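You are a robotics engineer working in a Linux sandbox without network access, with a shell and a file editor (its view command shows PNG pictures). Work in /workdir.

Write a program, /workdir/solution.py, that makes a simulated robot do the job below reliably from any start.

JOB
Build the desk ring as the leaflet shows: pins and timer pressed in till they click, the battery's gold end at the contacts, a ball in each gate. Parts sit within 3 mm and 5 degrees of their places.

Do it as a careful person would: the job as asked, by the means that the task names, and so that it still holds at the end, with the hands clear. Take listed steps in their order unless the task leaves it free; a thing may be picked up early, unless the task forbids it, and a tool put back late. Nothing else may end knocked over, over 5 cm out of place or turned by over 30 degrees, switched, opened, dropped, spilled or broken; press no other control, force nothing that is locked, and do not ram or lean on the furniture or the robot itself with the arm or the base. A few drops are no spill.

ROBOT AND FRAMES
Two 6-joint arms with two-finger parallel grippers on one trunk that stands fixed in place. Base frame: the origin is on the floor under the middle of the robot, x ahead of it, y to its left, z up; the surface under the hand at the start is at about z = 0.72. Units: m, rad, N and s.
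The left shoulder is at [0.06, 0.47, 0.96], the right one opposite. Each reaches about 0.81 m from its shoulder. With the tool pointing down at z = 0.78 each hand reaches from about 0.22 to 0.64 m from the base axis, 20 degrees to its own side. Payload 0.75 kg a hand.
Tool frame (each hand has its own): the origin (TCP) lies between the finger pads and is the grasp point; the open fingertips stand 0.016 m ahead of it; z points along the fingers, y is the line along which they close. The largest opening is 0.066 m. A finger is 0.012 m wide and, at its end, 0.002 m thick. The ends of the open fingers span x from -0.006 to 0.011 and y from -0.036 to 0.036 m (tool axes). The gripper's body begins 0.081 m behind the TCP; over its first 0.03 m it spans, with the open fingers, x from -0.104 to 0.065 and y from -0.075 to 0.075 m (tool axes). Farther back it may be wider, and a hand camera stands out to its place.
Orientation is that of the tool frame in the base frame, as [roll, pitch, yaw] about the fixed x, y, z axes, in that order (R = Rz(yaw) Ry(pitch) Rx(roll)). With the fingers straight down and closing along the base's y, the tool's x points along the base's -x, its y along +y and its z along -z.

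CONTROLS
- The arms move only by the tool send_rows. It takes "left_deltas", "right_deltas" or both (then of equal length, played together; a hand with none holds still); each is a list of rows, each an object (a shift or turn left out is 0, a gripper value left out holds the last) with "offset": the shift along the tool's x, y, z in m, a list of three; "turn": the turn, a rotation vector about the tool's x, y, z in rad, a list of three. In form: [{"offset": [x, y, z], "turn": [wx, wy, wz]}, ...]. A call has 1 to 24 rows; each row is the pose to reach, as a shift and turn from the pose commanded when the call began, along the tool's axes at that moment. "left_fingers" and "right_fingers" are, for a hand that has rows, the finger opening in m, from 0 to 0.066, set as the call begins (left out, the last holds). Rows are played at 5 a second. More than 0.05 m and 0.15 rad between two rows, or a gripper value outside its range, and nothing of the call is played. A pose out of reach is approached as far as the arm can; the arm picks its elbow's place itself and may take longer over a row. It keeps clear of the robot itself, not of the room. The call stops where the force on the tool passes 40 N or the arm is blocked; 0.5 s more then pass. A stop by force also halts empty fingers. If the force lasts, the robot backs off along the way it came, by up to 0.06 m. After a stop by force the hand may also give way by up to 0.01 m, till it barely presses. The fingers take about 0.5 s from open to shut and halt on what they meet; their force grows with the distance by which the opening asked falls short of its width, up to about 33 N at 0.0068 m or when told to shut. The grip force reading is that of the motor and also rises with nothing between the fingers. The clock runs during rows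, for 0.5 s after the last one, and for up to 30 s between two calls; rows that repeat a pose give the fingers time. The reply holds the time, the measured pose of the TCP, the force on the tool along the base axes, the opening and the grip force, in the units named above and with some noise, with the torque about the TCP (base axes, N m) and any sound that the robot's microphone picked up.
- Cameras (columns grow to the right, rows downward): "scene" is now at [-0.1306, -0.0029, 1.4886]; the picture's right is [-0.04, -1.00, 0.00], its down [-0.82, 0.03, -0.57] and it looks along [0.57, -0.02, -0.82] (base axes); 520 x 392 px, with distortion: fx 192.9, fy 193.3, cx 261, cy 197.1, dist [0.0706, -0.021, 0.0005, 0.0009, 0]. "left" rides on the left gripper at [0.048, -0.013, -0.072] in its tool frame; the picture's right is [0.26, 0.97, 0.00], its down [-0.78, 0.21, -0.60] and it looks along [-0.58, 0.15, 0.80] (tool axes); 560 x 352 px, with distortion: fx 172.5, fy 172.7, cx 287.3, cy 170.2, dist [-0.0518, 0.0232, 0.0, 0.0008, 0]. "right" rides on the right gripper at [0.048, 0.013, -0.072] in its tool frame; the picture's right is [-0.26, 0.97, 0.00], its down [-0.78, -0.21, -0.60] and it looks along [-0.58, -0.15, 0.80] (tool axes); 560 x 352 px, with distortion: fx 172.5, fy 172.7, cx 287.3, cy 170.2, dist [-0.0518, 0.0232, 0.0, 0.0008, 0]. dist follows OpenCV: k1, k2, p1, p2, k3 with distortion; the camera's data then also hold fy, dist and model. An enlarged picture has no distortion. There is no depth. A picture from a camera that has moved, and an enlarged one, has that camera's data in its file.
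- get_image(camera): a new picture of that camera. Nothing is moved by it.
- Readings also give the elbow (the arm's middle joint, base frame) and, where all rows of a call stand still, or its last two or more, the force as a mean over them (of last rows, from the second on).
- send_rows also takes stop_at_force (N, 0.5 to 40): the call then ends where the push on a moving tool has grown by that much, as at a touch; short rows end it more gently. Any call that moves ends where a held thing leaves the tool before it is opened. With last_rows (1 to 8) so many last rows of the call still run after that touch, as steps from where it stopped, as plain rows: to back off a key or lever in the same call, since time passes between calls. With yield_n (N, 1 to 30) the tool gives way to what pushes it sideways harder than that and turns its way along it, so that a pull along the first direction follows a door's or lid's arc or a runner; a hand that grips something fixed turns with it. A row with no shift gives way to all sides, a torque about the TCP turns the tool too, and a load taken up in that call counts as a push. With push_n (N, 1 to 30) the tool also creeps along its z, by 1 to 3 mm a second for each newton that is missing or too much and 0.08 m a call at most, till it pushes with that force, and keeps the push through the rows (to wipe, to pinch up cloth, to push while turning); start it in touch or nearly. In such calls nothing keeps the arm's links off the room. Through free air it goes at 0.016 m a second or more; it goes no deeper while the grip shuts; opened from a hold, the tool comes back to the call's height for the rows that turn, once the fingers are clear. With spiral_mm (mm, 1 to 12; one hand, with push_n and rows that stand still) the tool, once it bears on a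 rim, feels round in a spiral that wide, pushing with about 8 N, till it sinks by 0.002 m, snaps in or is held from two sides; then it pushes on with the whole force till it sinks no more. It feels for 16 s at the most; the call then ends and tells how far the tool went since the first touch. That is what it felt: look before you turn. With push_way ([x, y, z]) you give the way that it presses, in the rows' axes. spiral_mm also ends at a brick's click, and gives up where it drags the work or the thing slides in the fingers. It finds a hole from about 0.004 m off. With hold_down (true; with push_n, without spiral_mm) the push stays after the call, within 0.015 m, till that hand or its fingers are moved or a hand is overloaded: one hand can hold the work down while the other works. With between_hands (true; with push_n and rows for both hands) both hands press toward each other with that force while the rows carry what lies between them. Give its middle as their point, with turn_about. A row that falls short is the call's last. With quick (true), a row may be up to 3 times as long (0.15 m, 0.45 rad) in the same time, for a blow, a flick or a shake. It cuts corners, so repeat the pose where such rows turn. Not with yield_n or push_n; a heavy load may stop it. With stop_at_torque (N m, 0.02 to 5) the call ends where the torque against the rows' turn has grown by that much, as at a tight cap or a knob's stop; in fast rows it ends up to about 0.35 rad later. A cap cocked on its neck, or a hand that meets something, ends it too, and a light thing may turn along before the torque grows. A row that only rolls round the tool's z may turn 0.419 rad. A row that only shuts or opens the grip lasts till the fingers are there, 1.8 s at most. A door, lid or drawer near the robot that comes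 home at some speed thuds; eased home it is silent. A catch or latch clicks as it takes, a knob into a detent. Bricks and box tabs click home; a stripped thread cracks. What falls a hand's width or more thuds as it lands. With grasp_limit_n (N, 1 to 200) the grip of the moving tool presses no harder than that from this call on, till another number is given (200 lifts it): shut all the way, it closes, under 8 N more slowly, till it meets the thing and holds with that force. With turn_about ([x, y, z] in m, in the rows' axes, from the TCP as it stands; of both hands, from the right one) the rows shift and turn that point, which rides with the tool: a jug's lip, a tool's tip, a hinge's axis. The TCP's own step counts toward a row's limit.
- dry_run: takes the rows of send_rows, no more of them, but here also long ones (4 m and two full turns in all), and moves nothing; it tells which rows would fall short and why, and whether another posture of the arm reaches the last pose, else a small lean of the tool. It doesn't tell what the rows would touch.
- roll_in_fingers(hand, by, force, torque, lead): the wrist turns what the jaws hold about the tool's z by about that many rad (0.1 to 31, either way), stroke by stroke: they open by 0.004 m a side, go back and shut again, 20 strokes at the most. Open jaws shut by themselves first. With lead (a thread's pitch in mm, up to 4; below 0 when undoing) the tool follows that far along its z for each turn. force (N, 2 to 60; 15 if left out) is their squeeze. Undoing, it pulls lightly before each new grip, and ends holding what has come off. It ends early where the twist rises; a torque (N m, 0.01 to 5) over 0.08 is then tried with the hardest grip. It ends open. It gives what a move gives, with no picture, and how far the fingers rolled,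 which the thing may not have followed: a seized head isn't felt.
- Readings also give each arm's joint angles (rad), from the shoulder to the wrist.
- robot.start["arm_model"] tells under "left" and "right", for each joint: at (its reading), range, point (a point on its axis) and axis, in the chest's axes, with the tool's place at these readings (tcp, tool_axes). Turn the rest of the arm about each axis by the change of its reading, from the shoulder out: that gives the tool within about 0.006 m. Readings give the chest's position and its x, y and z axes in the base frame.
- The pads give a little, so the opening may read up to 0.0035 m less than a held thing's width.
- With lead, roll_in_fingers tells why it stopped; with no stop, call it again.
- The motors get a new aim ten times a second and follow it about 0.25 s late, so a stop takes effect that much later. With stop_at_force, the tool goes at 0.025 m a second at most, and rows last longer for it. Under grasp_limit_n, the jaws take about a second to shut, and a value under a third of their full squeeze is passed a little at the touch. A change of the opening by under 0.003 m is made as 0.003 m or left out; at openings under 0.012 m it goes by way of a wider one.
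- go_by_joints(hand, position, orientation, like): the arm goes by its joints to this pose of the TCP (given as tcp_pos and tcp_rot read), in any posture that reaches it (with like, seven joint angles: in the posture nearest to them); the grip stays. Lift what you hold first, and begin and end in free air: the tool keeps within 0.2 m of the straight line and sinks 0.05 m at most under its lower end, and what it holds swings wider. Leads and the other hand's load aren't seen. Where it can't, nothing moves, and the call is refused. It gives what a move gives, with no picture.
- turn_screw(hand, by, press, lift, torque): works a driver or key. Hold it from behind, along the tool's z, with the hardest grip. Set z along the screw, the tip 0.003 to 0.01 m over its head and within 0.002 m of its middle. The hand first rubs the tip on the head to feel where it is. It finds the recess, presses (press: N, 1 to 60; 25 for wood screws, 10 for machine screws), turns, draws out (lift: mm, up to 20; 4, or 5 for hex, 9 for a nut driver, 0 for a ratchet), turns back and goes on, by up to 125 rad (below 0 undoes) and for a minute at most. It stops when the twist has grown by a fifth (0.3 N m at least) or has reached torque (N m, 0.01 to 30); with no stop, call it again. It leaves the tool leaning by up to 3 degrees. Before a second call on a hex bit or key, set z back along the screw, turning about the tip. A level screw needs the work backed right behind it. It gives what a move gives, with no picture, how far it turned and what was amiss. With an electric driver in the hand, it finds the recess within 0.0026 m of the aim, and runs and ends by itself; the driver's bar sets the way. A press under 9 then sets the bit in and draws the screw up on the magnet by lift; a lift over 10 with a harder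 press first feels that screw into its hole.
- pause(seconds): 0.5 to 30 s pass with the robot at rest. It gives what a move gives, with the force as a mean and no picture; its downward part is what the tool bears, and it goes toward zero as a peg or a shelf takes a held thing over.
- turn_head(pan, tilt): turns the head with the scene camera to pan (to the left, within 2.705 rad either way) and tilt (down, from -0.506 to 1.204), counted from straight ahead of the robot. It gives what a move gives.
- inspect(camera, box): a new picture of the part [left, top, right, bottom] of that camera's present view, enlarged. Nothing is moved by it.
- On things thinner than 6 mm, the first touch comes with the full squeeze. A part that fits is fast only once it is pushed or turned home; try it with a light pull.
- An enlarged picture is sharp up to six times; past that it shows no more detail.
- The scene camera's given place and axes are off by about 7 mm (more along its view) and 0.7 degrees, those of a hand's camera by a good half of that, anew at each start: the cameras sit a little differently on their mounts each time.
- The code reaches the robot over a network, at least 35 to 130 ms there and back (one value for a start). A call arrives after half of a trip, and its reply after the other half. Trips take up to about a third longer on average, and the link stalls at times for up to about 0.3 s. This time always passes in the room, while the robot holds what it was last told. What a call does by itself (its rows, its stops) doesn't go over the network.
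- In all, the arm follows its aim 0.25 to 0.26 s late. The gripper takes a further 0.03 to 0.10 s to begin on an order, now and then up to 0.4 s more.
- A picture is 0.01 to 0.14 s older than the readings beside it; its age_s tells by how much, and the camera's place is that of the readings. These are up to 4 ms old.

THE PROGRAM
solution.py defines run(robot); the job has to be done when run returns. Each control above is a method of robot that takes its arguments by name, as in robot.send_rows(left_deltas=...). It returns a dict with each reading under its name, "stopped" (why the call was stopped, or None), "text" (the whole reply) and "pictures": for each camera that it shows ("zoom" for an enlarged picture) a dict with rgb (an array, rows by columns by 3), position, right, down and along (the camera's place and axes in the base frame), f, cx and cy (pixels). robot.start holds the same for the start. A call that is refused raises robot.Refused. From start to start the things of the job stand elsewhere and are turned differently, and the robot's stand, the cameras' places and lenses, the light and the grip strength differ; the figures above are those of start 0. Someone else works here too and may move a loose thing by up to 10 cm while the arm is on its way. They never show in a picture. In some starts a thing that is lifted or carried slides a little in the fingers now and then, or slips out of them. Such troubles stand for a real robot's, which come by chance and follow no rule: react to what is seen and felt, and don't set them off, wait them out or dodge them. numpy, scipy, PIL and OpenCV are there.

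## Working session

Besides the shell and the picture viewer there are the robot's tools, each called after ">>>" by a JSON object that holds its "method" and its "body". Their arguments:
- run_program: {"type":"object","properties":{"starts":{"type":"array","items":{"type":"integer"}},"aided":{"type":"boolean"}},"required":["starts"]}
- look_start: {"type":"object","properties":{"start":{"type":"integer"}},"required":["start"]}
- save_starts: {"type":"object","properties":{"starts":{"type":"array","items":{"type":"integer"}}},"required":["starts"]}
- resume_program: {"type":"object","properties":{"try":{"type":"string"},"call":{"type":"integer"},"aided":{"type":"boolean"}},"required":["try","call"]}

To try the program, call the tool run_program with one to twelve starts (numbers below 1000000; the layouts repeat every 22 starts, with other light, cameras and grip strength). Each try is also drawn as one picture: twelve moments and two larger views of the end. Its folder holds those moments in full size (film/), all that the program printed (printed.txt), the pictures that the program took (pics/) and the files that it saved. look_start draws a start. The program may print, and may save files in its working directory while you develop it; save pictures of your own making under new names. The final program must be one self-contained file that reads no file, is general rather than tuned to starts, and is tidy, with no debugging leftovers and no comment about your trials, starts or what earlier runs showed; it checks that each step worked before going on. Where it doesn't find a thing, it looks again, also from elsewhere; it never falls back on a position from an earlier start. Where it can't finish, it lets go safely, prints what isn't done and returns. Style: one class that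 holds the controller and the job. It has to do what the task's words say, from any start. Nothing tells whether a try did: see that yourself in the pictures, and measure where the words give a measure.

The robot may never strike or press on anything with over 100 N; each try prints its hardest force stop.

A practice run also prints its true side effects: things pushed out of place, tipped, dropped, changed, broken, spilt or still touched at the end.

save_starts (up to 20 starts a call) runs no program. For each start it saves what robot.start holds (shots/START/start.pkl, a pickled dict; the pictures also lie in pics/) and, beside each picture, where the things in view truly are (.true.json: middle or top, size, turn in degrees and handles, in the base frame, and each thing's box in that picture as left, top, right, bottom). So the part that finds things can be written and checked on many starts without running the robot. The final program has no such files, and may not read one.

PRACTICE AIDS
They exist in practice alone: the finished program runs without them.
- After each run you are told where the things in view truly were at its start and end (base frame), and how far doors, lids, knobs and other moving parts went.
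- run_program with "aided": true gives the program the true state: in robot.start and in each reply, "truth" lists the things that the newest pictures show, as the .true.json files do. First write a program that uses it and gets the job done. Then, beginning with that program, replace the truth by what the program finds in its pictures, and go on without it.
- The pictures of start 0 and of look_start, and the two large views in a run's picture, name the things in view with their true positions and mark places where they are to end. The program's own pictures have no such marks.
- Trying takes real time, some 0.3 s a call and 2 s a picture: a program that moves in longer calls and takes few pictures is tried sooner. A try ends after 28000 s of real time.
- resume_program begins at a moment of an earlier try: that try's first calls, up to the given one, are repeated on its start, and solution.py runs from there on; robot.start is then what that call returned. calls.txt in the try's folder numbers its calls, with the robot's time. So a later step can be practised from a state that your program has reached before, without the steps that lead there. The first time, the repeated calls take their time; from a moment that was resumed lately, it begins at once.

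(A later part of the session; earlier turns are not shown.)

```bash
cd /workdir; cat src/0_head.py src/a_geom.py src/b_shape.py src/c_parts.py src/d_view.py
```

```text
"""Build the desk ring: blocks, curves, pins, timer, battery and balls, in the leaflet's order.

The head's camera finds the board, the tray and the parts. Each hand then measures its own errors on the board,
and looks from close by before it takes a part, while it holds it, and after it has put it down.
"""
import itertools
from contextlib import suppress
from types import SimpleNamespace as Record

import cv2
import numpy as np
from scipy.optimize import least_squares
from scipy.spatial import ConvexHull
from scipy.spatial.transform import Rotation

MM = 1e-3
DEG = np.pi / 180
UP = np.array([0.0, 0.0, 1.0])


# ---------------------------------------------------------------- frames

def turn(vector):
    return cv2.Rodrigues(np.asarray(vector, float))[0]


def turn_of(rotation):
    return Rotation.from_matrix(rotation[:3, :3]).as_rotvec()


def frame(rotation, place=(0, 0, 0)):
    pose = np.zeros(np.broadcast_shapes(np.shape(rotation)[:-2], np.shape(place)[:-1]) + (4, 4))
    pose[..., :3, :3], pose[..., :3, 3], pose[..., 3, 3] = rotation, place, 1
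    return pose


def shift(*place):
    return frame(np.eye(3), place[0] if len(place) == 1 else place)


def about(axis, angle):
    """The pose (or poses) turned about the x, y or z axis."""
    pose = frame(np.eye(3), np.zeros(np.shape(angle) + (3,)))
    i, j = {'x': (1, 2), 'y': (2, 0), 'z': (0, 1)}[axis]
    pose[..., i, i] = pose[..., j, j] = np.cos(angle)
    pose[..., j, i], pose[..., i, j] = np.sin(angle), -np.sin(angle)
    return pose


def inverse(pose):
    back = np.swapaxes(pose[..., :3, :3], -1, -2)
    return frame(back, -(back @ pose[..., :3, 3:])[..., 0])


def apply(pose, points):
    return np.asarray(points) @ pose[:3, :3].T + pose[:3, 3]


def unit(v):
    return v / np.maximum(np.linalg.norm(v, axis=-1, keepdims=True), 1e-12)


def difference(pose, origin):
    """Shift and turn from origin to pose, along the axes that both are given in."""
    return np.r_[pose[:3, 3] - origin[:3, 3], turn_of(pose[:3, :3] @ origin[:3, :3].T)]


def displaced(pose, step):
    return frame(turn(step[3:]) @ pose[:3, :3], pose[:3, 3] + step[:3])


def heading(pose):
    return np.arctan2(pose[1, 0], pose[0, 0])


def levelled(pose, height):
    return shift(*pose[:2, 3], height) @ about('z', heading(pose))


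def turn_between(a, b):
    axis = np.cross(a, b)
    return turn(unit(axis) * np.arctan2(np.linalg.norm(axis), a @ b))


# ---------------------------------------------------------------- shapes (drawn in mm)

def triangulate(points):
    """Triangles that fill a flat polygon, by clipping its ears."""
    normal = np.cross(points, np.roll(points, -1, 0)).sum(0)
    left, triangles = list(range(len(points))), []
    while len(left) > 3:
        for k in range(len(left)):
            ear = [left[k - 1], left[k], left[(k + 1) % len(left)]]
            a, b, c = points[ear]
            rest = points[[i for i in left if i not in ear]]
            sides = [np.cross(q - p, rest - p) @ normal for p, q in ((a, b), (b, c), (c, a))]
            if np.cross(b - a, c - b) @ normal > 0 and not (np.min(sides, 0) > 1e-9).any():
                break
        triangles.append(ear)
        left.pop(k)
    return triangles + [left]


def loft(rings, colour, caps=True):
    """The solid that runs through a series of equally long point rings."""
    rings = np.asarray(rings, float)
    count, size = rings.shape[:2]
    faces = [[r * size + i, r * size + (i + 1) % size, (r + 1) * size + (i + 1) % size, (r + 1) * size + i]
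             for r in range(count - 1) for i in range(size)]
    if caps:
        faces += [list(range(size))[::-1], list(range((count - 1) * size, count * size))]
    points = rings.reshape(-1, 3)
    volume = sum(np.cross(points[f], np.roll(points[f], -1, 0)).sum(0) @ points[f[0]] for f in faces)
    return points, [f[::-1] for f in faces] if caps and volume < 0 else faces, colour


def rectangle(x0, x1, y0, y1, z):
    return [(x0, y0, z), (x1, y0, z), (x1, y1, z), (x0, y1, z)]


def box(x0, x1, y0, y1, z0, z1, colour):
    return loft([rectangle(x0, x1, y0, y1, z0), rectangle(x0, x1, y0, y1, z1)], colour)


def circle(radius, z, x=0, y=0, count=24):
    a = np.arange(count) * 2 * np.pi / count
    radius = radius * (1 + 3.3 / count ** 2)
    return np.c_[x + radius * np.cos(a), y + radius * np.sin(a), np.full(count, z)]


def lathe(profile, colour, count=24):
    return loft([circle(r, z, count=count) for r, z in profile], colour)


def decal(ring, colour):
    return np.asarray(ring, float), [list(range(len(ring)))], colour


def moved(solid, pose):
    return apply(pose, solid[0]), solid[1], solid[2]


def make_shape(solids, spacing=1.5):
    """A rigid thing as coloured triangles and as points along its edges, in metres."""
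    corners, triangles, colours, edges, start = [], [], [], [], 0
    for points, faces, colour in solids:
        beside = {}
        for face in faces:
            ring = points[face]
            normal = unit(np.cross(ring - ring[0], np.roll(ring, -1, 0) - ring[0]).sum(0))
            fan = [[0, 1, 2], [0, 2, 3]] if len(face) == 4 else triangulate(ring)
            triangles += [[start + face[i] for i in t] for t in fan]
            colours += [colour] * len(fan)
            for a, b in zip(face, face[1:] + face[:1]):
                beside.setdefault((min(a, b), max(a, b)), []).append(normal)
        for (a, b), normals in beside.items():
            sharp = len(normals) == 1 or normals[0] @ normals[1] < np.cos(24 * DEG)
            count = max(1, round(np.linalg.norm(points[a] - points[b]) / spacing))
            edges += [(start + a, start + b, (i + 0.5) / count, sharp, *normals[0], *normals[-1])
                      for i in range(count)]
        corners.append(points)
        start += len(points)
    corners, edges = np.vstack(corners) * MM, np.array(edges)
    a, b = corners[edges[:, :2].astype(int).T]
    middle = (corners.min(0) + corners.max(0)) / 2
    return Record(corners=corners, triangles=corners[triangles], colours=np.array(colours),
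                  points=a + (b - a) * edges[:, 2:3], tangents=unit(b - a), sharp=edges[:, 3] > 0,
                  normals=(edges[:, 4:7], edges[:, 7:10]), middle=middle,
                  radius=np.linalg.norm(corners - middle, axis=1).max())


def cast(triangles, rays):
    """Where rays from the origin first meet the triangles: share of the ray, and which triangle."""
    a, b, c = triangles.transpose(1, 0, 2)
    volume = np.einsum('ij,ij->i', a, np.cross(b, c))
    front = np.flatnonzero(volume < -1e-15)
    if not len(front) or not len(rays):
        return np.full(len(rays), np.inf), np.zeros(len(rays), int)
    a, b, c, rays = a[front], b[front], c[front], rays.astype(np.float32)
    u, v, w = (rays @ np.cross(p, q).T.astype(np.float32) for p, q in ((a, b), (b, c), (c, a)))
    inside = np.maximum(np.maximum(u, v), w) <= 0
    share = np.where(inside, volume[front].astype(np.float32) / np.minimum(u + v + w, -1e-20), np.inf)
    first = share.argmin(1)
    return share[np.arange(len(rays)), first], front[first]


def skin_of(shape, spacing):
    """Points all over a shape's surface, about this far apart."""
    points = []
    for a, b, c in shape.triangles:
        a, b, c = min(((a, b, c), (b, c, a), (c, a, b)), key=lambda t: np.linalg.norm(t[1] - t[2]))
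        u, v = (np.linspace(0, 1, int(np.linalg.norm(side) / spacing) + 2) for side in (b - a, c - b))
        points.append((a + u[:, None, None] * (b - a + v[:, None] * (c - b))).reshape(-1, 3))
    points = np.vstack(points)
    return points[np.unique(np.round(points / (0.7 * spacing)) @ (1e8, 1e4, 1), return_index=True)[1]]


# ---------------------------------------------------------------- the kit

TABLE, BOARD_TOP, TRAY_TOP = 0.72, 0.734, 0.74
ALONG, ACROSS = (1, 0, 0), (0, 1, 0)
HALF_TURN = about('z', np.pi)
AS_IT_IS, BOTH_WAYS = (np.eye(4),), (np.eye(4), HALF_TURN)
SIDES = about('z', np.arange(4) * np.pi / 2) @ shift(0, 0.097, 0)
CORNERS = about('z', (np.arange(4) - 0.5) * np.pi / 2) @ shift(0, 0.027 * np.sqrt(2) + 0.07, 0)
TRAY_PINS = [(x, 24.8) for x in (-89.6, -41.6, 6.4, 54.4)]
TRAY_BALLS = [(x, -27.6) for x in (-64.5, -17)]


def finger_pair(opening, margin=0.0, root=-90):
    """Both fingers in the grip frame; with a margin they are drawn that much too large."""
    m = margin
    side = [(5 + m, 16 + m), (15.3 + m, -35.9), (22.3 + m, -44), (23 + m, -62), (17, -66), (17, -90), (-22, -90),
            (-29.1 - m, -51.6), (-5 - m, 16 + m)]
    if root > -90:
        side = [side[0], (5 + 0.1985 * (16 - root), root), (-5 - 0.357 * (16 - root), root), side[-1]]
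    faces = [[(x, opening / 2 + start + slope * (16 - z), z) for x, z in side]
             for start, slope in ((-0.1 - m, 0.101), (1.8 + m, 0.45))]
    return [loft(np.array(faces) * (1, sign, 1), 'black') for sign in (1, -1)]


def resting_poses(shape, centre):
    """The ways in which a shape can lie on a level top, the one with the broadest footing first."""
    hull, footing = ConvexHull(shape.corners), {}
    for triangle, plane in zip(shape.corners[hull.simplices], hull.equations):
        sides = np.cross(np.roll(triangle, -1, 0) - triangle, centre - triangle) @ plane[:3]
        area, stable = footing.get(key := tuple(np.round(plane[:3], 2) + 0.0), (0, False))
        footing[key] = area + abs(sides.sum()), stable or sides.min() * sides.max() >= -1e-14
    rests = []
    for normal, (area, stable) in sorted(footing.items(), key=lambda item: -item[1][0]):
        if stable and area > 2e-4 and all(rest[2, :3] @ normal > -0.9 for rest in rests):
            rests.append(frame(turn_between(unit(np.array(normal) + (0, 1e-9, 0)), -UP)))
    return rests


def grips_of(skin, pinches, reach, signs):
    """All grips round the pinches (point, closing axis, width, cost) in which only the pads meet the part."""
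    poses, widths, costs = [], [], []
    for point, axis, width, cost in pinches:
        for y, angle in itertools.product(np.outer(signs, axis), np.arange(48) * np.pi / 24):
            z = turn(y * angle) @ unit(np.cross(y, np.cross(y, UP + 1e-9)))
            pose = frame(np.c_[np.cross(y, z), y, z], (np.array(point) - (16 - reach) * z) * MM)
            px, py, pz = apply(inverse(pose), skin).T / MM
            back, aside = 16 - pz, np.abs(py) - width / 2
            in_finger = ((back > -1) & (px < 6.5 + 0.2 * back) & (px > -6.5 - 0.36 * back)
                         & (aside > 0.9 + 0.1 * back) & (aside < 8 + 0.45 * back))
            in_hand = (back > 70) & (np.abs(py) < 75) & (np.abs(px) < 40)
            if not (in_finger | in_hand).any():
                poses.append(pose)
                widths.append(width * MM)
                costs.append(cost)
    return Record(poses=np.array(poses), widths=np.array(widths), costs=np.array(costs))


def make_kind(name, colour, solids, seats=(), pinches=(), turns=AS_IT_IS, centre=None, rests=None, reach=3.5,
              entry=(), release=0.0, nests=(), waits=(), slides=AS_IT_IS):
    """A kind of thing.

    seats: its places on the board; nests: its places in the tray; waits: where it can wait beside a seat;
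    turns: the turns that leave it looking the same; rests: the ways it can lie; centre: its centre of weight (mm);
    reach: how far (mm) the fingertips go past a pinch; slides: the ways it may go along itself in the fingers;
    entry: the points (mm from the seat) by which it goes in; release: how far above the seat it is let go."""
    shape = make_shape(solids, {'pin': 0.9, 'ball': 0.7}.get(name, 1.5 if pinches else 2.5))
    centre = shape.middle if centre is None else np.array(centre) * MM
    rests = [np.eye(4)] + [r for r in resting_poses(shape, centre) if r[2, 2] < 0.99] if rests is None else rests
    skin, footing = skin_of(shape, 1.5 * MM), skin_of(shape, 3 * MM)
    rests = [shift(np.r_[-apply(r, shape.middle)[:2], -apply(r, footing)[:, 2].min()]) @ r for r in rests]
    grips = grips_of(skin, pinches, reach, (1, -1) if len(turns) == 1 else (1,)) if pinches else None
    return Record(name=name, colour=colour, solids=solids, shape=shape, skin=skin, footing=footing, centre=centre,
                  rests=rests, seats=seats, nests=nests, waits=waits, slides=slides, turns=np.array(turns),
                  entry=np.array(entry) * MM, release=release, grips=grips)


def track_section():
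    channel = [(9 * np.cos(a), 28.85 - 9 * np.sin(a)) for a in np.linspace(0, np.pi, 9)]
    return [(-18, 0), (18, 0), (18, 23.7), (11.9, 28.85), *channel, (-11.9, 28.85), (-18, 23.7)]


def tenons(colour):
    tenon = loft([[(26.8, -5 + b, z), (37 - b, -8.35 + 1.3 * b, z), (37 - b, 8.35 - 1.3 * b, z), (26.8, 5 - b, z)]
                  for z, b in ((0, 0), (8, 0), (10.8, 1.8))], colour)
    return [tenon, moved(tenon, HALF_TURN)]


def coil_block():
    level = shift(0, 0, 28.7) @ about('y', np.pi / 2)
    end = [moved(solid, level) for solid in (lathe([(17.8, 17.8), (17.8, 26.6)], 'black'),
                                             decal(circle(8.7, 26.62), 'black'))]
    solids = [box(-26.8, 26.8, -18, 18, 0, 13.4, 'black'), moved(lathe([(16, -17.8), (16, 17.8)], 'copper'), level),
              *end, *(moved(solid, HALF_TURN) for solid in end), *tenons('black')]
    pinches = [((along, 0, 28.7), (0, np.cos(a), np.sin(a)), width, 0.4 + abs(along) / 25 + 2 * abs(a))
               for along, width in ((0, 32), (-22, 35.6), (22, 35.6)) for a in np.arange(-2, 3) * 17 * DEG]
    pinches += [((0, 13 * np.sin(a), 28.7 + 13 * np.cos(a)), ALONG, 53.3, 1.0) for a in np.arange(8) * 45 * DEG]
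    pinches += [((0, 0, 10), ACROSS, 36, 0)]
    return make_kind('coil block', 'copper', solids, SIDES[::2], pinches, BOTH_WAYS, (0, 0, 22), entry=[(0, 0, 9)])


def gate_block():
    pad = box(-6.8, 6.8, 18, 20.9, 11.3, 22.2, 'black')
    body = loft([[(x, y, z) for y, z in track_section()] for x in (-26.8, 26.8)], 'orange')
    solids = [body, pad, moved(pad, HALF_TURN), *tenons('orange')]
    pinches = [((0, 0, 17.5), ACROSS, 41.8, 0), ((0, 0, 17), ALONG, 53.6, 0.6),
               ((-19, 0, 18), ACROSS, 36, 1.2), ((19, 0, 18), ACROSS, 36, 1.2)]
    return make_kind('gate block', 'orange', solids, SIDES[1::2], pinches, BOTH_WAYS, (0, 0, 12), entry=[(0, 0, 9)])


def ring_curve(colour, seats):
    body = loft([[((70 + y) * np.sin(a), (70 + y) * np.cos(a) - 70, z) for y, z in track_section()]
                 for a in np.linspace(-44.75, 44.75, 15) * DEG], colour)
    eye = [(10.7 * np.cos(a), 34 + 10.7 * np.sin(a)) for a in np.linspace(-0.57, np.pi + 0.57, 15)]
    lug = loft([[(x, y, z) for x, y in [(9, 17), *eye, (-9, 17)]] for z in (0, 7.4)], colour)
    pinches = [((70 * np.sin(a), 70 * np.cos(a) - 70, 17.5), (np.sin(a), np.cos(a), 0), 36.3, 4 * a * a)
               for a in np.arange(-4, 5) * 9 * DEG]
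    return make_kind(f'{colour} curve', colour, [body, lug, decal(circle(4.2, 7.42, 0, 34), colour)], seats, pinches,
                     centre=(0, -5, 12), entry=[(0, 7, 47), (0, 7, 17), (0, 3.5, 15.5), (0, 0.7, 14.5)],
< truncated lines 316-374 >
...51.6 + i, -16.2 - i, z) for i, z in walls], 'black', caps=False)]
    solids += [box(28.7, 37.8, y, y + 7.8, 0, 6.6, 'gold') for y in (-44.7, -30.9)]
    pinches = [((0, 31.8, 7.5), ALONG, 36, 0.2), ((0, 31.8, 7.5), ACROSS, 35.5, 0.2),
               ((0, -33.9, 6.5), ACROSS, 35.4, 0)]
    return make_kind('board', 'wood', solids, pinches=pinches, centre=(0, 0, 0), rests=AS_IT_IS, reach=2.5)


def parts_tray():
    solids = [box(-115, 115, -50, 50, 0, 20, 'yellow'), decal(rectangle(65, 85, -35, -15, 20.02), 'black')]
    solids += [decal(circle(4.3, 20.02, x, y), 'black') for x, y in TRAY_PINS + TRAY_BALLS]
    return make_kind('tray', 'yellow', solids, rests=AS_IT_IS)


def leaflet():
    solids = [box(-297, 0, -210, 210, -4, 0, 'white')]
    solids += [decal(rectangle(-93, -6, *span, 0.02), 'white') for span in ((-204, -102), (-102, 51), (51, 204))]
    propped = about('y', 120 * DEG) @ about('x', np.pi)
    return make_kind('leaflet', 'white', [moved(solid, propped) for solid in solids], rests=AS_IT_IS)


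def make_kit():
    """The kinds of things: board, tray, leaflet, and the parts in the order of the leaflet's steps."""
    return ring_board(), parts_tray(), leaflet(), [
        coil_block(), gate_block(), ring_curve('grey', CORNERS[::2]), ring_curve('green', CORNERS[1::2]),
        ring_pin(), lap_timer(), battery_pack(), runner_ball()]


# ---------------------------------------------------------------- pictures

def told_pose(picture):
    axes = np.array([picture['right'], picture['down'], picture['along']]).T
    return frame(Rotation.from_matrix(axes).as_matrix(), picture['position'])


def make_view(picture, pose, hiding=()):
    """A picture with its camera's pose, and the things (shape, pose) that may hide others in it."""
    rgb = picture['rgb']
    return Record(rgb=rgb, tone=cv2.GaussianBlur(rgb.astype(np.float32), (0, 0), 0.6), pose=pose,
                  size=np.array(rgb.shape[1::-1]), hiding=list(hiding), maps=None, colours=None,
                  focal=np.array([picture['f'], picture.get('fy', picture['f'])]),
                  centre=np.array([picture['cx'], picture['cy']]) - 0.5,
                  lens=np.array(picture.get('dist', np.zeros(5)), float))


def pixels_of(view, points):
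    local = apply(inverse(view.pose), points)
    flat = local[..., :2] / np.maximum(local[..., 2:], 1e-3)
    if view.lens.any():
        k1, k2, p1, p2, _ = view.lens
        x, y = flat[..., 0], flat[..., 1]
        r2 = np.minimum(x * x + y * y, 4.0)
        scale = 1 + k1 * r2 + k2 * r2 ** 2
        flat = np.stack([x * scale + 2 * p1 * x * y + p2 * (r2 + 2 * x * x),
                         y * scale + p1 * (r2 + 2 * y * y) + 2 * p2 * x * y], -1)
    return flat * view.focal + view.centre


def rays_of(view, pixels):
    flat = (np.asarray(pixels, float).reshape(-1, 1, 2) - view.centre) / view.focal
    flat = cv2.undistortPoints(flat, np.eye(3), view.lens)[:, 0]
    return np.c_[flat, np.ones(len(flat))] @ view.pose[:3, :3].T


def on_plane(view, pixels, height):
    rays = rays_of(view, pixels)
    return view.pose[:3, 3] + rays * (height - view.pose[2, 3]) / np.minimum(rays[:, 2:], -1e-3)


def in_picture(view, points, margin=3):
    pixels = pixels_of(view, points)
    ahead = (points - view.pose[:3, 3]) @ view.pose[:3, 2] > 0.01
    return ahead & ((pixels > margin) & (pixels < view.size - 1 - margin)).all(-1)


def unhidden(view, points):
    """Which of these points none of the other things hides."""
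    free = np.ones(len(points), bool)
    rays = points - view.pose[:3, 3]
    for shape, pose in view.hiding:
        middle = apply(pose, shape.middle) - view.pose[:3, 3]
        near = np.flatnonzero(free & (np.linalg.norm(np.cross(unit(rays), middle), axis=1) < shape.radius))
        if len(near):
            free[near] = cast(apply(pose, shape.triangles) - view.pose[:3, 3], rays[near])[0] > 0.997
    return free


def thinned(items, most):
    return items[np.linspace(0, len(items) - 1, min(len(items), most)).astype(int)]


def outline(view, shape, pose, most=450):
    """The edge points of a shape that can be seen: their numbers, and which lie on its contour."""
    eye = apply(inverse(pose), view.pose[:3, 3])
    rays = shape.points - eye
    facing = [np.einsum('ij,ij->i', unit(rays), n) for n in shape.normals]
    contour = (facing[0] < 0) != (facing[1] < 0)
    chosen = np.flatnonzero(contour | shape.sharp & (np.maximum(*facing) < -0.04))
    chosen = thinned(chosen[in_picture(view, apply(pose, shape.points[chosen]))], 2 * most)
    share = cast(shape.triangles - eye, rays[chosen])[0]
    chosen = chosen[(1 - share) * np.linalg.norm(rays[chosen], axis=1) < 0.5 * MM]
    chosen = thinned(chosen[unhidden(view, apply(pose, shape.points[chosen]))], most)
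    return chosen, contour[chosen]


def project_edges(view, shape, pose, chosen):
    """Where these edge points lie in the picture, and the way across each edge."""
    at = pixels_of(view, apply(pose, shape.points[chosen]))
    along = unit(pixels_of(view, apply(pose, shape.points[chosen] + 1e-4 * shape.tangents[chosen])) - at)
    return at, np.c_[-along[:, 1], along[:, 0]]


def match_edges(view, at, across, width):
    """The offset to the likeliest colour step beside each point, and how much it counts."""
    reach = int(2.5 * width + 2)
    offsets = np.arange(-reach - 2, reach + 2.1, 0.5)
    profile = 0
    for side in (-1.5, 0, 1.5):
        base = at + side * np.c_[across[:, 1], -across[:, 0]]
        grid = (base[:, None] + across[:, None] * offsets[:, None]).astype(np.float32)
        profile = profile + cv2.remap(view.tone, grid, None, cv2.INTER_LINEAR, borderMode=cv2.BORDER_REPLICATE) / 3
    step = np.linalg.norm(profile[:, 4:] - profile[:, :-4], axis=2)
    before, here, after = step[:, :-2], step[:, 1:-1], step[:, 2:]
    peak = (here > before) & (here >= after)
    offsets = offsets[3:-3] + peak * 0.25 * (before - after) / np.minimum(before - 2 * here + after, -1e-6)
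    strength = np.maximum(peak * here * 10 / np.sqrt(profile[:, 3:-3].mean(2) + 12) - 5, 0)
    strength = strength / (strength + 25)
    best = np.arange(len(at)), (strength * np.exp(-0.5 * (offsets / (1.3 * width)) ** 2)).argmax(1)
    return offsets[best], strength[best]


def fit(views, shape, pose, spread, widths=(6, 4, 2.5, 1.5, 1, 1), prior=None, axes=np.eye(3)):
    """Move a shape till its edges lie on those in the pictures.

    spread tells how far it may be off the prior pose, along and about the given axes. The result has the
    pose, the share of the visible edges that were met, and what the pictures tell of the pose."""
    centred = shift(shape.middle)
    prior = (pose if prior is None else prior) @ centred
    scale = np.kron(np.eye(2), axes) / np.asarray(spread, float)
    belief = scale @ scale.T
    result, seen = Record(pose=pose, quality=0.0, count=0, knowledge=belief), None
    for number, width in enumerate(widths):
        if number % 2 == 0:
            seen = [outline(view, shape, result.pose)[0] for view in views]
        found = []
        for view, chosen in zip(views, seen):
            if len(chosen) >= 6:
                at, across = project_edges(view, shape, result.pose, chosen)
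                offset, weight = match_edges(view, at, across, width)
                found.append((view, shape.points[chosen], at + across * offset[:, None], across, weight))
        for _ in range(2 if found else 0):
            pose = result.pose @ centred
            knowledge, pull, met = belief.copy(), belief @ difference(prior, pose), []
            for view, local, goal, across, weight in found:
                points = apply(result.pose, local)
                at = pixels_of(view, points + 1e-5 * np.eye(4, 3)[:, None])
                miss = np.einsum('ij,ij->i', goal - at[3], across)
                slope = np.einsum('kij,ij->ik', at[:3] - at[3], across) / 1e-5
                slope = np.c_[slope, np.cross(points - pose[:3, 3], slope)]
                trust = weight / (1 + (miss / (0.7 * width)) ** 2) ** 2 / (0.7 + 0.8 * width) ** 2
                knowledge += slope.T @ (slope * trust[:, None])
                pull += slope.T @ (trust * miss)
                met += list(np.minimum(weight * 2, 1) * np.exp(-0.5 * (miss / 0.9) ** 2))
            result = Record(pose=displaced(pose, np.linalg.solve(knowledge, pull)) @ inverse(centred),
                            quality=np.mean(met), count=len(met), knowledge=knowledge)
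    return result


def edges_met(found):
    return found.quality * found.count


def edge_maps(view):
    """For eight directions, how plain an edge across that direction is near each pixel."""
    if view.maps is None:
        dx, dy = (cv2.Sobel(view.tone, cv2.CV_32F, *order) / 4 for order in ((1, 0), (0, 1)))
        xx, xy, yy = ((a * b).sum(2) for a, b in ((dx, dx), (dx, dy), (dy, dy)))
        view.maps = np.zeros((8, *xx.shape), np.float32)
        for plain, angle in zip(view.maps, np.arange(8, dtype=np.float32) * np.pi / 8):
            step = np.sqrt(np.abs(xx * np.cos(angle) ** 2 + xy * np.sin(2 * angle) + yy * np.sin(angle) ** 2))
            plain += cv2.GaussianBlur(cv2.dilate(step / (step + 30), np.ones((3, 3))), (0, 0), 1.2)
        view.maps[:, [0, -1]] = view.maps[:, :, [0, -1]] = 0.2
    return view.maps


def surface(view, shape, pose):
    """Points spread over what a view shows of a shape, and the colour at each."""
    triangles = apply(pose, shape.triangles) - view.pose[:3, 3]
    at = pixels_of(view, apply(pose, shape.corners))
    rays = rays_of(view, at.min(0) + np.ptp(at, axis=0) * (np.indices((12, 12)).T + 0.5) / 12)
    share, hit = cast(triangles, rays)
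    met = np.isfinite(share)
    points = view.pose[:3, 3] + rays[met] * share[met, None]
    seen = unhidden(view, points)
    return points[seen], shape.colours[hit[met][seen]]


def pixel_index(view, points):
    at = np.clip(pixels_of(view, points) + 0.5, 0, view.size - 1).astype(int)
    return at[..., 1], at[..., 0]


def sample(view, maps, layers, points):
    return maps[(layers, *pixel_index(view, points))].mean(-1, dtype=np.float32) if len(layers) else 0.0


def colour_match(view, shape, pose, steps=np.zeros((1, 3))):
    points, colours = surface(view, shape, pose)
    return sample(view, view.colours, [list(COLOURS).index(c) for c in colours], points + steps[:, None])


def search(view, shape, poses, steps):
    """These poses, each moved by the step that best meets the picture's edges and colours; the best first."""
    scores = np.zeros((len(poses), len(steps)))
    for score, pose in zip(scores, poses):
        chosen = outline(view, shape, pose, 160)[0]
        across = project_edges(view, shape, pose, chosen)[1]
        ways = np.round(np.arctan2(across[:, 1], across[:, 0]) / np.pi * 8).astype(int) % 8
        score += sample(view, edge_maps(view), ways, apply(pose, shape.points[chosen]) + steps[:, None])
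        if view.colours is not None:
            score += 0.5 * colour_match(view, shape, pose, steps)
    return (shift(steps[scores.argmax(1)]) @ poses)[np.argsort(-scores.max(1))]


def lattice(*ranges, step):
    """All shifts on a grid within these distances along x, y and z."""
    return np.array(list(itertools.product(*(np.arange(-round(r / step), round(r / step) + 1) * step for r in ranges))))


def turned(pose, point, vector):
    """The pose turned about one of its own points."""
    centre = apply(pose, point)
    return shift(centre) @ frame(turn(vector)) @ shift(-centre) @ pose


def refind(views, shape, guess, reach, twist, lean=0.025, axes=np.eye(3)):
    """Fit a shape that may have slid and turned in the plane of the first two axes; the first view is searched."""
    spread = reach, reach, 1.5 * MM, lean, lean, twist
    fits = [fit(views, shape, guess, spread, axes=axes)]
    if fits[0].quality < 0.85:
        pixel = np.linalg.norm(apply(guess, shape.middle) - views[0].pose[:3, 3]) / views[0].focal[0]
        step = max(2.5 * pixel, reach / 20)
        spins = lattice(0, 0, twist, step=max(step / shape.radius, twist / 8))
        starts = search(views[0], shape, [turned(guess, shape.middle, axes @ spin) for spin in spins],
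                        lattice(reach, reach, 0, step=step) @ axes.T)
        fits += [fit(views, shape, start, spread, prior=guess, axes=axes) for start in starts[:2]]
        if shape.radius < 0.02:
            fits += [fit(views, shape, start, spread, (3, 2.5, 1.5, 1, 1), guess, axes) for start in starts]
    return max(fits, key=edges_met)


def refind_tipped(views, kind, guess, reach):
    """Fit a part that may lean on something, or lie higher or lower than was thought; a pin may lean any way."""
    shape, ways = kind.shape, about('z', np.arange(12) * np.pi / 6)[:, :3, 0]
    if kind.name == 'pin':
        guess = shift(apply(guess, kind.centre) - kind.centre)
    leans = (0.25, 0.5, 0.8, 1.2, 1.57) if kind.name == 'pin' else (0.25,)
    poses = [guess] + [turned(guess, kind.centre, lean * way) for lean in leans for way in ways]
    steps = lattice(reach + 0.006, reach + 0.006, 0, step=MM)
    starts = [start for rise in (-6, 0, 6, 12)
              for start in search(views[0], shape, shift(0, 0, rise * MM) @ poses, steps)[:3]]
    return max((fit(views, shape, start, [0.01, 0.01, 0.004, 0.15, 0.15, 0.15]) for start in starts), key=edges_met)


def refind_held(views, kind, guesses, grip):
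    """Fit a part that may have slid and turned between the pads; if that fails, let it lean between them too."""
    axes = grip[:3, (2, 0, 1)]
    fits = [refind(views, kind.shape, guess @ slide, 0.008, 0.4, axes=axes)
            for guess in guesses for slide in kind.slides]
    best = max(fits, key=edges_met)
    if best.quality < 0.62 and kind.shape.radius > 0.02:
        spread, widths = (0.008, 0.008, 0.003, 0.1, 0.1, 0.2), (14, 10, 8, 6, 6, 4, 4, 2.5, 2.5, 1.5, 1, 1)
        other = max((fit(views, kind.shape, found.pose, spread, widths, axes=axes) for found in fits), key=edges_met)
        best = other if other.quality > 1.15 * best.quality else best
    return best


def label_up(view, pose):
    """The battery's pose, turned over if the face that is seen tells so: only its top has white print."""
    over = shift(0, 0, 17.6 * MM) @ about('x', np.pi)
    for face in (pose, pose @ over):
        points = apply(face, lattice(0.013, 0.009, 0, step=0.5 * MM) + (-0.006, 0, 0.0176))
        points = points[in_picture(view, points) & unhidden(view, points)]
        if len(points) > 1200 and unit(view.pose[:3, 3] - points[0]) @ face[:3, 2] > 0.5:
            red = view.tone[(*pixels_of(view, points).astype(int).T[::-1], 0)]
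            return face if np.percentile(red, 94) > 1.35 * np.median(red) else face @ over
    return pose


def behind(views, things):
    """The same views, with these things hiding what lies behind them."""
    return [Record(**{**vars(view), 'hiding': view.hiding + [(thing.kind.shape, thing.pose) for thing in things]})
            for view in views]
```

```bash
cd /workdir; cat src/e_find.py src/f_kin.py src/g_plan.py
```

```text
# ---------------------------------------------------------------- finding things

COLOURS = {'table': (1, 1, 1), 'white': (1.1, 1.08, 1.08), 'steel': (0.95, 0.92, 0.9), 'slate': (0.54, 0.55, 0.58),
           'grey': (0.68, 0.72, 0.8), 'black': (0.25, 0.25, 0.25), 'wood': (1.18, 1, 0.84), 'green': (0.34, 0.66, 0.52),
           'orange': (0.84, 0.45, 0.24), 'copper': (0.83, 0.45, 0.24), 'yellow': (0.98, 0.81, 0.33),
           'gold': (0.86, 0.7, 0.31), 'blue': (0.31, 0.47, 0.82), 'purple': (0.54, 0.34, 0.6)}
PLAINEST_FIRST = 'green', 'copper', 'orange', 'blue', 'purple', 'grey', 'black', 'steel'
SURVEY_SCALE = 0.9 * MM


def disc(radius):
    return cv2.getStructuringElement(cv2.MORPH_ELLIPSE, (2 * radius + 1,) * 2)


def blurred(image, size):
    """A quick blur over about this many metres of an overhead view."""
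    shrink = max(1, int(size / SURVEY_SCALE / 3))
    small = cv2.resize(image.astype(np.float32), None, fx=1 / shrink, fy=1 / shrink, interpolation=cv2.INTER_AREA)
    return cv2.resize(cv2.GaussianBlur(small, (0, 0), size / SURVEY_SCALE / shrink), image.shape[1::-1])


def colour_maps(tone, shown):
    """How well each pixel goes with each colour, judged against the bare table near it."""
    def split(rgb):
        level = rgb.mean(-1, keepdims=True)
        return (rgb - level) / (level + 0.12), np.log(level[..., 0] + 0.05)

    level = tone.mean(2) + 1
    tint = tone / level[..., None]
    plain = shown & (np.ptp(tint, axis=2) < 0.3) & (level > 0.6 * np.percentile(level[shown], 70))
    plain &= np.linalg.norm(tint - np.median(tint[plain], 0), axis=2) < 0.1
    white = blurred(tone * plain[..., None], 0.04) + 0.02 * np.median(tone[plain], 0)
    white = white / (blurred(plain, 0.04) + 0.02)[..., None]
    hue, light = split(tone / white)
    maps = np.zeros((len(COLOURS), *shown.shape), np.float16)
    for likely, own_hue, own_light in zip(maps, *split(np.array(list(COLOURS.values()), np.float32))):
        spread = float(0.06 + 0.22 * np.linalg.norm(own_hue) + 0.04 * (own_light < -1))
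        likely += np.exp(-0.5 * (((hue - own_hue) ** 2).sum(2) / spread ** 2 + (light - own_light) ** 2 / 0.2))
    maps *= shown / (maps.max(0) + 0.1)
    around = cv2.medianBlur(level.clip(1, 255).astype(np.uint8), 13)
    glint = (level / around / 0.12 - 9.4).clip(0, 1) * (light > 0.15) * shown
    maps[list(COLOURS).index('steel')] = cv2.GaussianBlur(cv2.dilate(glint, disc(7)), (0, 0), 2)
    return maps


def overhead(views, low, high):
    """Enlarged pictures from one place joined into one that looks straight down on this part of the table."""
    eye = views[0].pose[:3, 3]
    size = ((high - low)[::-1] / SURVEY_SCALE).astype(int)
    whole = Record(pose=frame(np.array([[0, -1, 0], [-1, 0, 0], [0, 0, -1.0]]), eye), size=size, lens=np.zeros(5),
                   focal=np.full(2, (eye[2] - TABLE) / SURVEY_SCALE), centre=(high - eye[:2])[::-1] / SURVEY_SCALE,
                   hiding=[], maps=None)
    total, weights = np.zeros((*size[::-1], 3), np.float32), np.zeros(size[::-1], np.float32)
    for view in views:
        corners = np.float32(view.size * [(0.4, 0.4), (0.6, 0.4), (0.6, 0.6), (0.4, 0.6)])
        warp = cv2.getPerspectiveTransform(corners, np.float32(pixels_of(whole, on_plane(view, corners, TABLE))))
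        at = np.indices(view.size).T
        downward = (rays_of(view, at)[:, 2] < -0.2).reshape(at.shape[:2])
        inside = np.minimum(at, view.size - 1 - at).min(-1).clip(0, 8) * downward
        tile, weight = (cv2.warpPerspective(image, warp, tuple(size), flags=way)
                        for image, way in ((view.rgb, cv2.INTER_CUBIC), (np.float32(inside), cv2.INTER_LINEAR)))
        both = (weight > 1) & (weights > 1)
        gain = np.median(total[both].sum(1) / weights[both] / (tile[both].sum(1) + 0.1)) if both.sum() > 200 else 1
        total += (weight * float(gain))[..., None] * tile
        weights += weight
    whole.shown = weights > 0
    whole.tone = cv2.GaussianBlur(total / np.maximum(weights, 1e-6)[..., None], (0, 0), 0.6)
    whole.colours = colour_maps(whole.tone, whole.shown)
    return whole


def near_edge(view, board):
    """How far ahead the table begins, in front of the board."""
    (left, top), (right, _) = pixels_of(view, board[:3, 3] + [(0, 0.35, 0), (0, -0.35, 0)]).astype(int)
    bare = view.colours[0, top:, left:right] > 0.3
    beyond = np.argmax(np.r_[bare.mean(1), 0] < 0.07)
    rows = beyond - np.argmax(bare[:beyond][::-1], 0)
    return on_plane(view, ((left + right) / 2, top + np.median(rows)), TABLE)[0, 0]


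def on_table(view, edge):
    rows = np.arange(view.size[1])
    return view.shown & (on_plane(view, np.c_[0 * rows + view.size[0] / 2, rows], TABLE)[:, :1] > edge)


def cover(view, triangles, margin=2):
    """The pixels on which these triangles lie."""
    mask = np.zeros(view.size[::-1], np.uint8)
    for corners in np.round(pixels_of(view, triangles).clip(-9000, 9000)).astype(np.int32):
        cv2.fillConvexPoly(mask, corners, 1)
    return cv2.dilate(mask, disc(margin)) > 0


def likely_pixels(view, kind, free, count):
    """The pixels round which the picture has the most of a kind's colour and of edges."""
    size = 0.45 * kind.shape.radius
    colour = view.colours[list(COLOURS).index(kind.colour)]
    interest = blurred(colour * free, size) * blurred(edge_maps(view).mean(0) * free, size)
    for _ in range(count):
        pixel = cv2.minMaxLoc(interest)[3]
        yield pixel
        cv2.circle(interest, pixel, int(1.1 * kind.shape.radius / SURVEY_SCALE), 0, -1)


def settled(view, kind, pose, heights):
    """A part moved along the line of sight till it rests on what is there."""
    sight = apply(pose, kind.centre) - view.pose[:3, 3]
    poses = shift(np.arange(-0.04, 0.04, 0.5 * MM)[:, None] * sight / -sight[2]) @ pose
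    return poses[np.argmax(headroom(heights, poses, kind.footing) < 0.25 * MM)]


def guess_at(view, kind, pixel, rests, floor, reach, rise=0.0005, lean=0.003):
    """The likeliest of the ways in which a thing can lie at a pixel, fitted to the picture."""
    radius, poses = kind.shape.radius, []
    for rest in rests:
        middle = apply(rest, kind.centre)
        place = shift(on_plane(view, pixel, floor + middle[2])[0])
        upright_round = len(kind.turns) > 2 and abs(rest[2, 2]) > 0.99
        count = 1 if upright_round else int(np.clip(radius / MM, 24, 120))
        poses += list(place @ about('z', np.arange(count) * 2 * np.pi / count) @ shift(-middle) @ rest)
    starts = search(view, kind.shape, poses, lattice(reach, reach, 0, step=1.5 * MM + radius / 60))[:5]
    fits = [fit([view], kind.shape, start, [0.01, 0.01, rise, lean, lean, 0.2], (5, 4, 3, 2, 1.5, 1, 1))
            for start in starts]
    for found in fits:
        found.merit = merit(view, kind, found)
    return max(fits, key=lambda found: found.merit)


def merit(view, kind, found):
    return found.quality * min(found.count / 20, 1) + 0.5 * np.mean(colour_match(view, kind.shape, found.pose))


def still_there(view, kind, pose, least):
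    found = fit([view], kind.shape, pose, (0.003, 0.003, 0.001, 0.01, 0.01, 0.03), (3, 2, 1.5, 1))
    moved_by = np.linalg.norm(apply(found.pose, kind.shape.middle) - apply(pose, kind.shape.middle))
    return moved_by < 0.008 and merit(view, kind, found) > least


def find_fixture(view, kind, free, **freedom):
    guesses = (guess_at(view, kind, pixel, kind.rests, TABLE, reach, **freedom)
               for pixel in likely_pixels(view, kind, free, 4) for reach in (0.04, 0.09))
    return next((found.pose for found in guesses if found.merit > 0.85), None)


def find_leaflet(view, kind, board):
    beyond = shift(board[0, 3] + 0.22, board[1, 3], TABLE) @ about('z', np.arange(-10, 11) * DEG)
    start = search(view, kind.shape, beyond, lattice(0.11, 0.15, 0, step=3 * MM))[0]
    return fit([view], kind.shape, start, [0.01, 0.01, 0.001, 0.003, 0.003, 0.1]).pose


def find_parts(view, kind, count, things, free, heights, places):
    """The poses of up to so many more parts of a kind, among things that are known; places are made for such parts."""
    view, = behind([view], things)
    leaning = [frame(turn(way * 0.35)) @ kind.rests[0] for way in np.r_[np.eye(2, 3), -np.eye(2, 3)]]
    pixels, firm = list(likely_pixels(view, kind, free, count + 3)), cv2.erode(heights, disc(4))
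    pool = [fit([view], kind.shape, place, (0.003, 0.003, 0.001, 0.01, 0.01, 0.05), (4, 3, 2, 1.5, 1, 1))
            for place in places]
    for found in pool:
        found.merit = merit(view, kind, found) + 0.04
    for rests, lean, doubt in ((kind.rests[:1], 0.003, 0), (leaning, 0.2, 0.04), (kind.rests[1:], 0.003, 0.06)):
        for pixel, floor in itertools.product(pixels if rests else (), (TABLE, BOARD_TOP, TRAY_TOP)):
            below = firm[cells(on_plane(view, pixel, floor + 0.008)[0])]
            if abs(below - floor) < 6 * MM or lean > 0.1 and floor == TABLE:
                found = guess_at(view, kind, pixel, rests, floor, 0.6 * kind.shape.radius + 3 * MM, lean=lean)
                if lean > 0.1:
                    found.pose = settled(view, kind, found.pose, firm)
                found.merit -= doubt
                if headroom(firm, found.pose[None], kind.footing)[0] > -4 * MM:
                    pool.append(found)
        chosen = []
        for found in sorted(pool, key=lambda found: -found.merit):
            sight = unit(apply(found.pose, kind.centre) - view.pose[:3, 3])
            apart = [np.linalg.norm(np.cross(sight, apply(c.pose, kind.centre) - view.pose[:3, 3])) for c in chosen]
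            shown = view.shown[pixel_index(view, apply(found.pose, kind.footing))].mean() > 0.6
            if shown and len(chosen) < count and min(apart, default=1) > 0.6 * kind.shape.radius:
                chosen.append(found)
        if len(chosen) == count and chosen[-1].merit > 1.0:
            break
    return [found.pose for found in chosen if found.merit > 0.85]


# ---------------------------------------------------------------- arms

UPPER_ARM, FOREARM, HAND, BEND = np.hypot(0.3, 0.06), 0.3, 0.1997, np.arctan2(0.06, 0.3)
JOINT_RANGE = np.array([[-0.9, -1.0, 0.45, -2.2, 0.24, -2.97], [1.9, 1.208, 2.7, 2.2, 2.12, 2.97]])
STIFFNESS = np.array([200, 160, 220, 110, 110, 40])
PAD_OFFSET = shift(3.6 * MM, 0, 0.5 * MM) @ about('y', 0.0035)


def tool_at(arm, joints):
    """The tool pose that the robot reads at these joint angles."""
    q = np.moveaxis(joints, -1, 0)
    return (shift(arm.shoulder) @ about('z', arm.sign * q[0]) @ about('y', q[1] + BEND - np.pi / 2)
            @ shift(UPPER_ARM, 0, 0) @ about('y', q[2] - BEND) @ shift(FOREARM, 0, 0) @ about('x', arm.sign * q[3])
            @ about('y', q[4]) @ about('x', arm.sign * q[5]) @ about('y', np.pi / 2) @ shift(0, 0, HAND))


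def joints_at(arm, tool):
    """The joint angles for a tool pose, with the elbow up; out of reach, the arm is stretched."""
    wrist = tool[..., :3, 3] - HAND * tool[..., :3, 2] - arm.shoulder
    span = np.linalg.norm(wrist, axis=-1)
    bearing = np.arctan2(wrist[..., 1], wrist[..., 0])
    rise = np.arccos(np.clip((UPPER_ARM ** 2 + span ** 2 - FOREARM ** 2) / (2 * UPPER_ARM * span), -1, 1))
    shoulder = np.pi / 2 - BEND - np.arcsin(wrist[..., 2] / span) - rise
    elbow = BEND + np.arccos(np.clip((span ** 2 - UPPER_ARM ** 2 - FOREARM ** 2) / (2 * UPPER_ARM * FOREARM), -1, 1))
    rest = about('y', np.pi / 2 - shoulder - elbow) @ about('z', -bearing) @ tool @ about('y', -np.pi / 2)
    return np.stack([arm.sign * bearing, shoulder, elbow, arm.sign * np.arctan2(rest[..., 1, 0], -rest[..., 2, 0]),
                     np.arccos(np.clip(rest[..., 0, 0], -1, 1)),
                     arm.sign * np.arctan2(rest[..., 0, 1], rest[..., 0, 2])], -1)


def grip_at(arm, joints, error=None):
    """Where the fingers truly are: error holds the offsets of the six joints and of the shoulder's place."""
    error = arm.error if error is None else error
    return shift(error[6:]) @ tool_at(arm, joints + error[:6]) @ PAD_OFFSET


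def joints_for(arm, grip):
    return joints_at(arm, shift(-arm.error[6:]) @ grip @ inverse(PAD_OFFSET)) - arm.error[:6]


def leeway(joints):
    """How far the joint nearest to the end of its usable range is from it."""
    return np.minimum(joints - JOINT_RANGE[0], JOINT_RANGE[1] - joints).min(-1)


def friction_lag(joints, way):
    """How far each joint stays off its aim after moving this way (-1 to 1): it sags, and friction holds it."""
    upper, fore = np.sin(joints[1] + BEND), np.sin(joints[1] + joints[2])
    middle = np.array([0, 6 + 21 * upper, 2 + 5 * fore, 0, 0, 0])
    half = np.array([2.5, 5 + 16 * upper, 3 + 4 * fore, 2, 3.5, 2])
    return (middle - way * half) / 1000


def give(arm, joints, force):
    """How far beyond the joints their aims have to lie for this force at the tool."""
    places = tool_at(arm, joints + 1e-5 * np.eye(7, 6))[:, :3, 3]
    return (places[:6] - places[6]) / 1e-5 @ force / STIFFNESS


def pushing(arm, joints, force):
    """The aim with which the tool, held up at these joints, pushes with this force."""
    extra = give(arm, joints, force)
    return joints + extra - friction_lag(joints, np.clip(extra / 0.002, -1, 1))


def pointing(place, bearing, lean=0.0):
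    """A grip pose with the fingers down, leaning toward the bearing that its camera looks along."""
    return shift(place) @ about('z', bearing) @ about('y', np.pi - lean)


def drawn_back(grip, distance):
    """A grip pose lifted along the faces that it closes on."""
    return shift(distance * unit(UP - grip[:3, 1] * grip[2, 1])) @ grip


# ---------------------------------------------------------------- room to move

MAP_CORNER, MAP_SIZE = np.array([0.0, -0.75]), np.array([1000, 1500])
FINGER_ROOM = ((7 * MM, 5, 0.0), (5 * MM, 3, 0.8), (3.3 * MM, 2, 2.5), (2.5 * MM, 1, 6.0))
STOP_COST, FAIR_COST = 2.0, 15.0
SKEWS = [shift(0, 0, 0.0125) @ about('z', twist) @ about('x', tilt) @ shift(0, 0, -0.0125)
         for twist, tilt in itertools.product((0, -0.24, 0.24), (0, -0.17, 0.17))]
HAND_BODY = skin_of(make_shape([box(-30, 28, -75, 75, -115, -81, ''), box(34, 62, -26, 26, -95, -67, ''),
                                box(-108, -28, -24, 24, -135, -78, ''), box(-42, 42, -42, 42, -235, -115, '')]), 0.02)
FINGER = np.array([(x * (5 + back * (0.2 if x > 0 else 0.36)), start + slope * back, 16 - back)
                   for back in (0, 2, 4, 7, 10, 13, 17, 21, 26, 32, 39, 47, 56, 67)
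                   for x in (-1, -0.33, 0.33, 1) for start, slope in ((0, 0.1), (1.9, 0.45))]) * MM


def table_map(edge, right, left):
    """Heights of the bare table and the robot's stand; where the table's extent isn't known, they lie lower."""
    x, y = MAP_CORNER[:, None, None] + np.indices(MAP_SIZE) * MM
    heights = np.where((x > edge) & (y > right) & (y < left), TABLE, TABLE - 5 * MM)
    heights[x < 0.19] = 0.835
    heights[(x < 0.16) & (np.abs(np.abs(y) - 0.47) < 0.1)] = 1.0
    return heights.astype(np.float32)


def cells(points):
    index = np.clip(((points[..., :2] - MAP_CORNER) / MM + 0.5).astype(np.int32), 0, MAP_SIZE - 1)
    return index[..., 0], index[..., 1]


def ground_of(heights, things):
    """Height maps of the table with these things on it, their outlines widened by 0 to 12 mm."""
    heights = heights.copy()
    for thing in things:
        points = apply(thing.pose, thing.kind.skin)
        np.maximum.at(heights, cells(points), points[:, 2].astype(np.float32))
    ground = {0: cv2.morphologyEx(heights, cv2.MORPH_CLOSE, np.ones((3, 3)))}
    for margin in (1, 2, 3, 5):
        ground[margin] = cv2.dilate(ground[0], disc(margin))
    ground[12] = cv2.dilate(ground[5], np.ones((13, 13)))
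    return ground


def headroom(heights, poses, points):
    """For each pose, how far the lowest of the points is above the map."""
    world = points @ np.swapaxes(poses[:, :3, :3], 1, 2) + poses[:, None, :3, 3]
    return (world[..., 2] - heights[cells(world)]).min(1, initial=np.inf)


def fingers_at(openings):
    one = FINGER + np.multiply.outer(openings, (0, 0.5, 0))[..., None, :]
    return np.concatenate([one, one * (1, -1, 1)], -2)


def rate_grips(arm, grips, widths, ground):
    """How awkward each grip pose is (infinite where it can't be taken), and how wide to open for it."""
    costs, openings = np.full(len(grips), np.inf), np.zeros(len(grips))
    live = np.flatnonzero((grips[:, 2, 2] < -0.5) & (np.abs(grips[:, 2, 1]) < 0.6))
    low, high = (joints_for(arm, shift(0, 0, rise) @ grips[live]) for rise in (0, 0.06))
    slack = np.minimum(leeway(low), leeway(high))
    keep = (slack > 0) & (np.abs(high - low).max(1) < 0.7)
    live, slack, low = live[keep], slack[keep], low[keep]
    base = (3 * np.arccos(-grips[live, 2, 2].clip(-1, 1)) ** 2 + 8 * grips[live, 2, 1] ** 2
            + 0.6 * np.maximum(-grips[live, 2, 0], 0) + 48 * np.maximum(0.25 - slack, 0) ** 2 + 0.15 * low[:, 3] ** 2)
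    outward = unit((grips[live, :3, 3] - arm.shoulder) * (1, 1, 0)) - UP
    for spare, extra in ((4 * MM, 4), (9 * MM, 2)):
        base += extra * (leeway(joints_for(arm, shift(spare * outward) @ grips[live])) < 0)
    for pose in arm.mishaps:
        near = np.linalg.norm(grips[live, :2, 3] - pose[:2, 3], axis=1) < 0.06
        base += 2 * near * np.exp(4 * (np.einsum('kij,ij->k', grips[live, :3, :3], pose[:3, :3]) - 3))
    for start in range(0, len(live), 3000):
        chunk, cost = live[start:start + 3000], base[start:start + 3000]
        room = headroom(ground[12], grips[chunk], HAND_BODY)
        chunk, cost = chunk[room > 0.006], (cost + 100 * np.maximum(0.02 - room, 0))[room > 0.006]
        for gap, margin, extra in FINGER_ROOM:
            opening = np.minimum(widths[chunk] + 2 * gap, 0.0655)
            room = headroom(ground[margin], grips[chunk], fingers_at(opening))
            fits = room > 1.2 * MM
            costs[chunk[fits]] = (cost + extra + 500 * np.maximum(3.5 * MM - room, 0))[fits]
            openings[chunk[fits]] = opening[fits]
            chunk, cost = chunk[~fits], cost[~fits]
    return costs, openings


def rate_shut(arm, grips, ground):
    return rate_grips(arm, grips, np.full(len(grips), -0.005), ground)[0]


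def grip_table(arms, kind, poses, ground, skew=SKEWS[0]):
    """For each pose of a part, each arm and each grip: the least cost, with the opening and the turn that give it."""
    grips = np.array(poses)[:, None, None] @ kind.turns[:, None] @ (kind.grips.poses @ skew)
    widths = np.broadcast_to(kind.grips.widths, grips.shape[:3]).ravel()
    rated = np.array([rate_grips(arm, grips.reshape(-1, 4, 4), widths, ground) for arm in arms])
    costs, openings = np.moveaxis(rated.reshape(len(arms), 2, *grips.shape[:3]), (1, 2, 3), (0, 2, 1))
    turns = costs.argmin(0)
    return Record(costs=costs.min(0) + kind.grips.costs / 2, turns=turns,
                  openings=np.take_along_axis(openings, turns[None], 0)[0])


def resting_places(arms, kind, rests, ground):
    """Poses in which a part can be set down: level, clear of other things, and handy for both arms or for one."""
    places = lattice(0.21, 0.54, 0, step=0.015) + (0.44, 0, 0)
    support = cv2.erode(ground[0], disc(6))
    places[:, 2] = support[cells(places)]
    places = places[np.abs(places[:, 2:] - (TABLE, BOARD_TOP, TRAY_TOP)).min(1) < MM]
    reach = np.array([np.linalg.norm(places[:, :2] - arm.shoulder[:2], axis=1) for arm in arms])
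    wishes = [(reach.max(0), 3), (reach[0] + 2 * np.maximum(reach[1] - 0.62, 0), 2),
              (reach[1] + 2 * np.maximum(reach[0] - 0.62, 0), 2), *[(np.abs(r - 0.42), 1) for r in reach]]
    poses = []
    for rest, yaw in itertools.product(rests, np.arange(1 if kind.name == 'ball' else 24) * np.pi / 12):
        lying = about('z', yaw) @ rest
        outline = apply(lying, thinned(kind.footing, 150))
        spots = cells(places[:, None] + outline)
        clear = ((ground[12][spots].max(1) < places[:, 2] + MM) & (support[spots].min(1) > places[:, 2] - MM))
        for rank, count in wishes:
            for _ in range(count if len(rests) == 1 else 1):
                if clear.any():
                    place = places[np.where(clear, rank, np.inf).argmin()]
                    poses.append(shift(place) @ lying)
                    clear &= np.linalg.norm(places - place, axis=1) > 0.028
    return poses


def next_leg(arms, parts, grounds, goals, stops, ground):
    """Who takes which part how, and where to, on the cheapest way to the hardest goal that is fairly within reach.

    grounds holds the ground without each part; stops gives poses in which a part may be set down and taken anew.
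    A part that no hand can take squarely is taken a little askew, to be set down nearer."""
    kind, legs = parts[0].kind, []
    for skews, detour in ((SKEWS[:1], 0), (SKEWS[1:], 20)):
        sources = [(part, skew, grip_table(arms, kind, [part.pose], under, skew))
                   for part, under in zip(parts, grounds) for skew in skews]
        taking = np.concatenate([table.costs + 12 * np.linalg.norm(turn_of(skew)) for _, skew, table in sources])
        if taking.min() < np.inf:
            break
    placing, between, stopping = grip_table(arms, kind, goals, ground).costs + kind.grips.costs / 2, [], None
    for goal in np.argsort(-placing.min((1, 2))):
        onward, heads = placing[goal] + detour, np.full(placing.shape[1:], -1)
        if max(taking.min(), onward.min()) == np.inf:
            continue
        if (taking + onward).min() > taking.min() + placing[goal].min() + STOP_COST:
            between = between or stops()
            if between and stopping is None:
                stopping = grip_table(arms, kind, between, ground).costs
            for _ in range(2 if between else 0):
                via = stopping + (stopping + np.minimum(onward, placing[goal])).min((1, 2), keepdims=True) + STOP_COST
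                better = via.min(0) < onward
                onward[better], heads[better] = via.min(0)[better], via.argmin(0)[better]
        p, a, g = np.unravel_index((taking + onward).argmin(), taking.shape)
        if np.isfinite(taking[p, a, g] + onward[a, g]):
            part, skew, table = sources[p]
            legs.append(Record(part=part, arm=arms[a], turn=kind.turns[table.turns[0, a, g]], hold=kind.grips.poses[g],
                               skew=skew, width=kind.grips.widths[g], opening=table.openings[0, a, g],
                               cost=taking[p, a, g] + onward[a, g],
                               to=goals[goal] if heads[a, g] < 0 else between[heads[a, g]]))
            if legs[-1].cost < FAIR_COST:
                break
    return min(legs, key=lambda leg: leg.cost, default=None)
```

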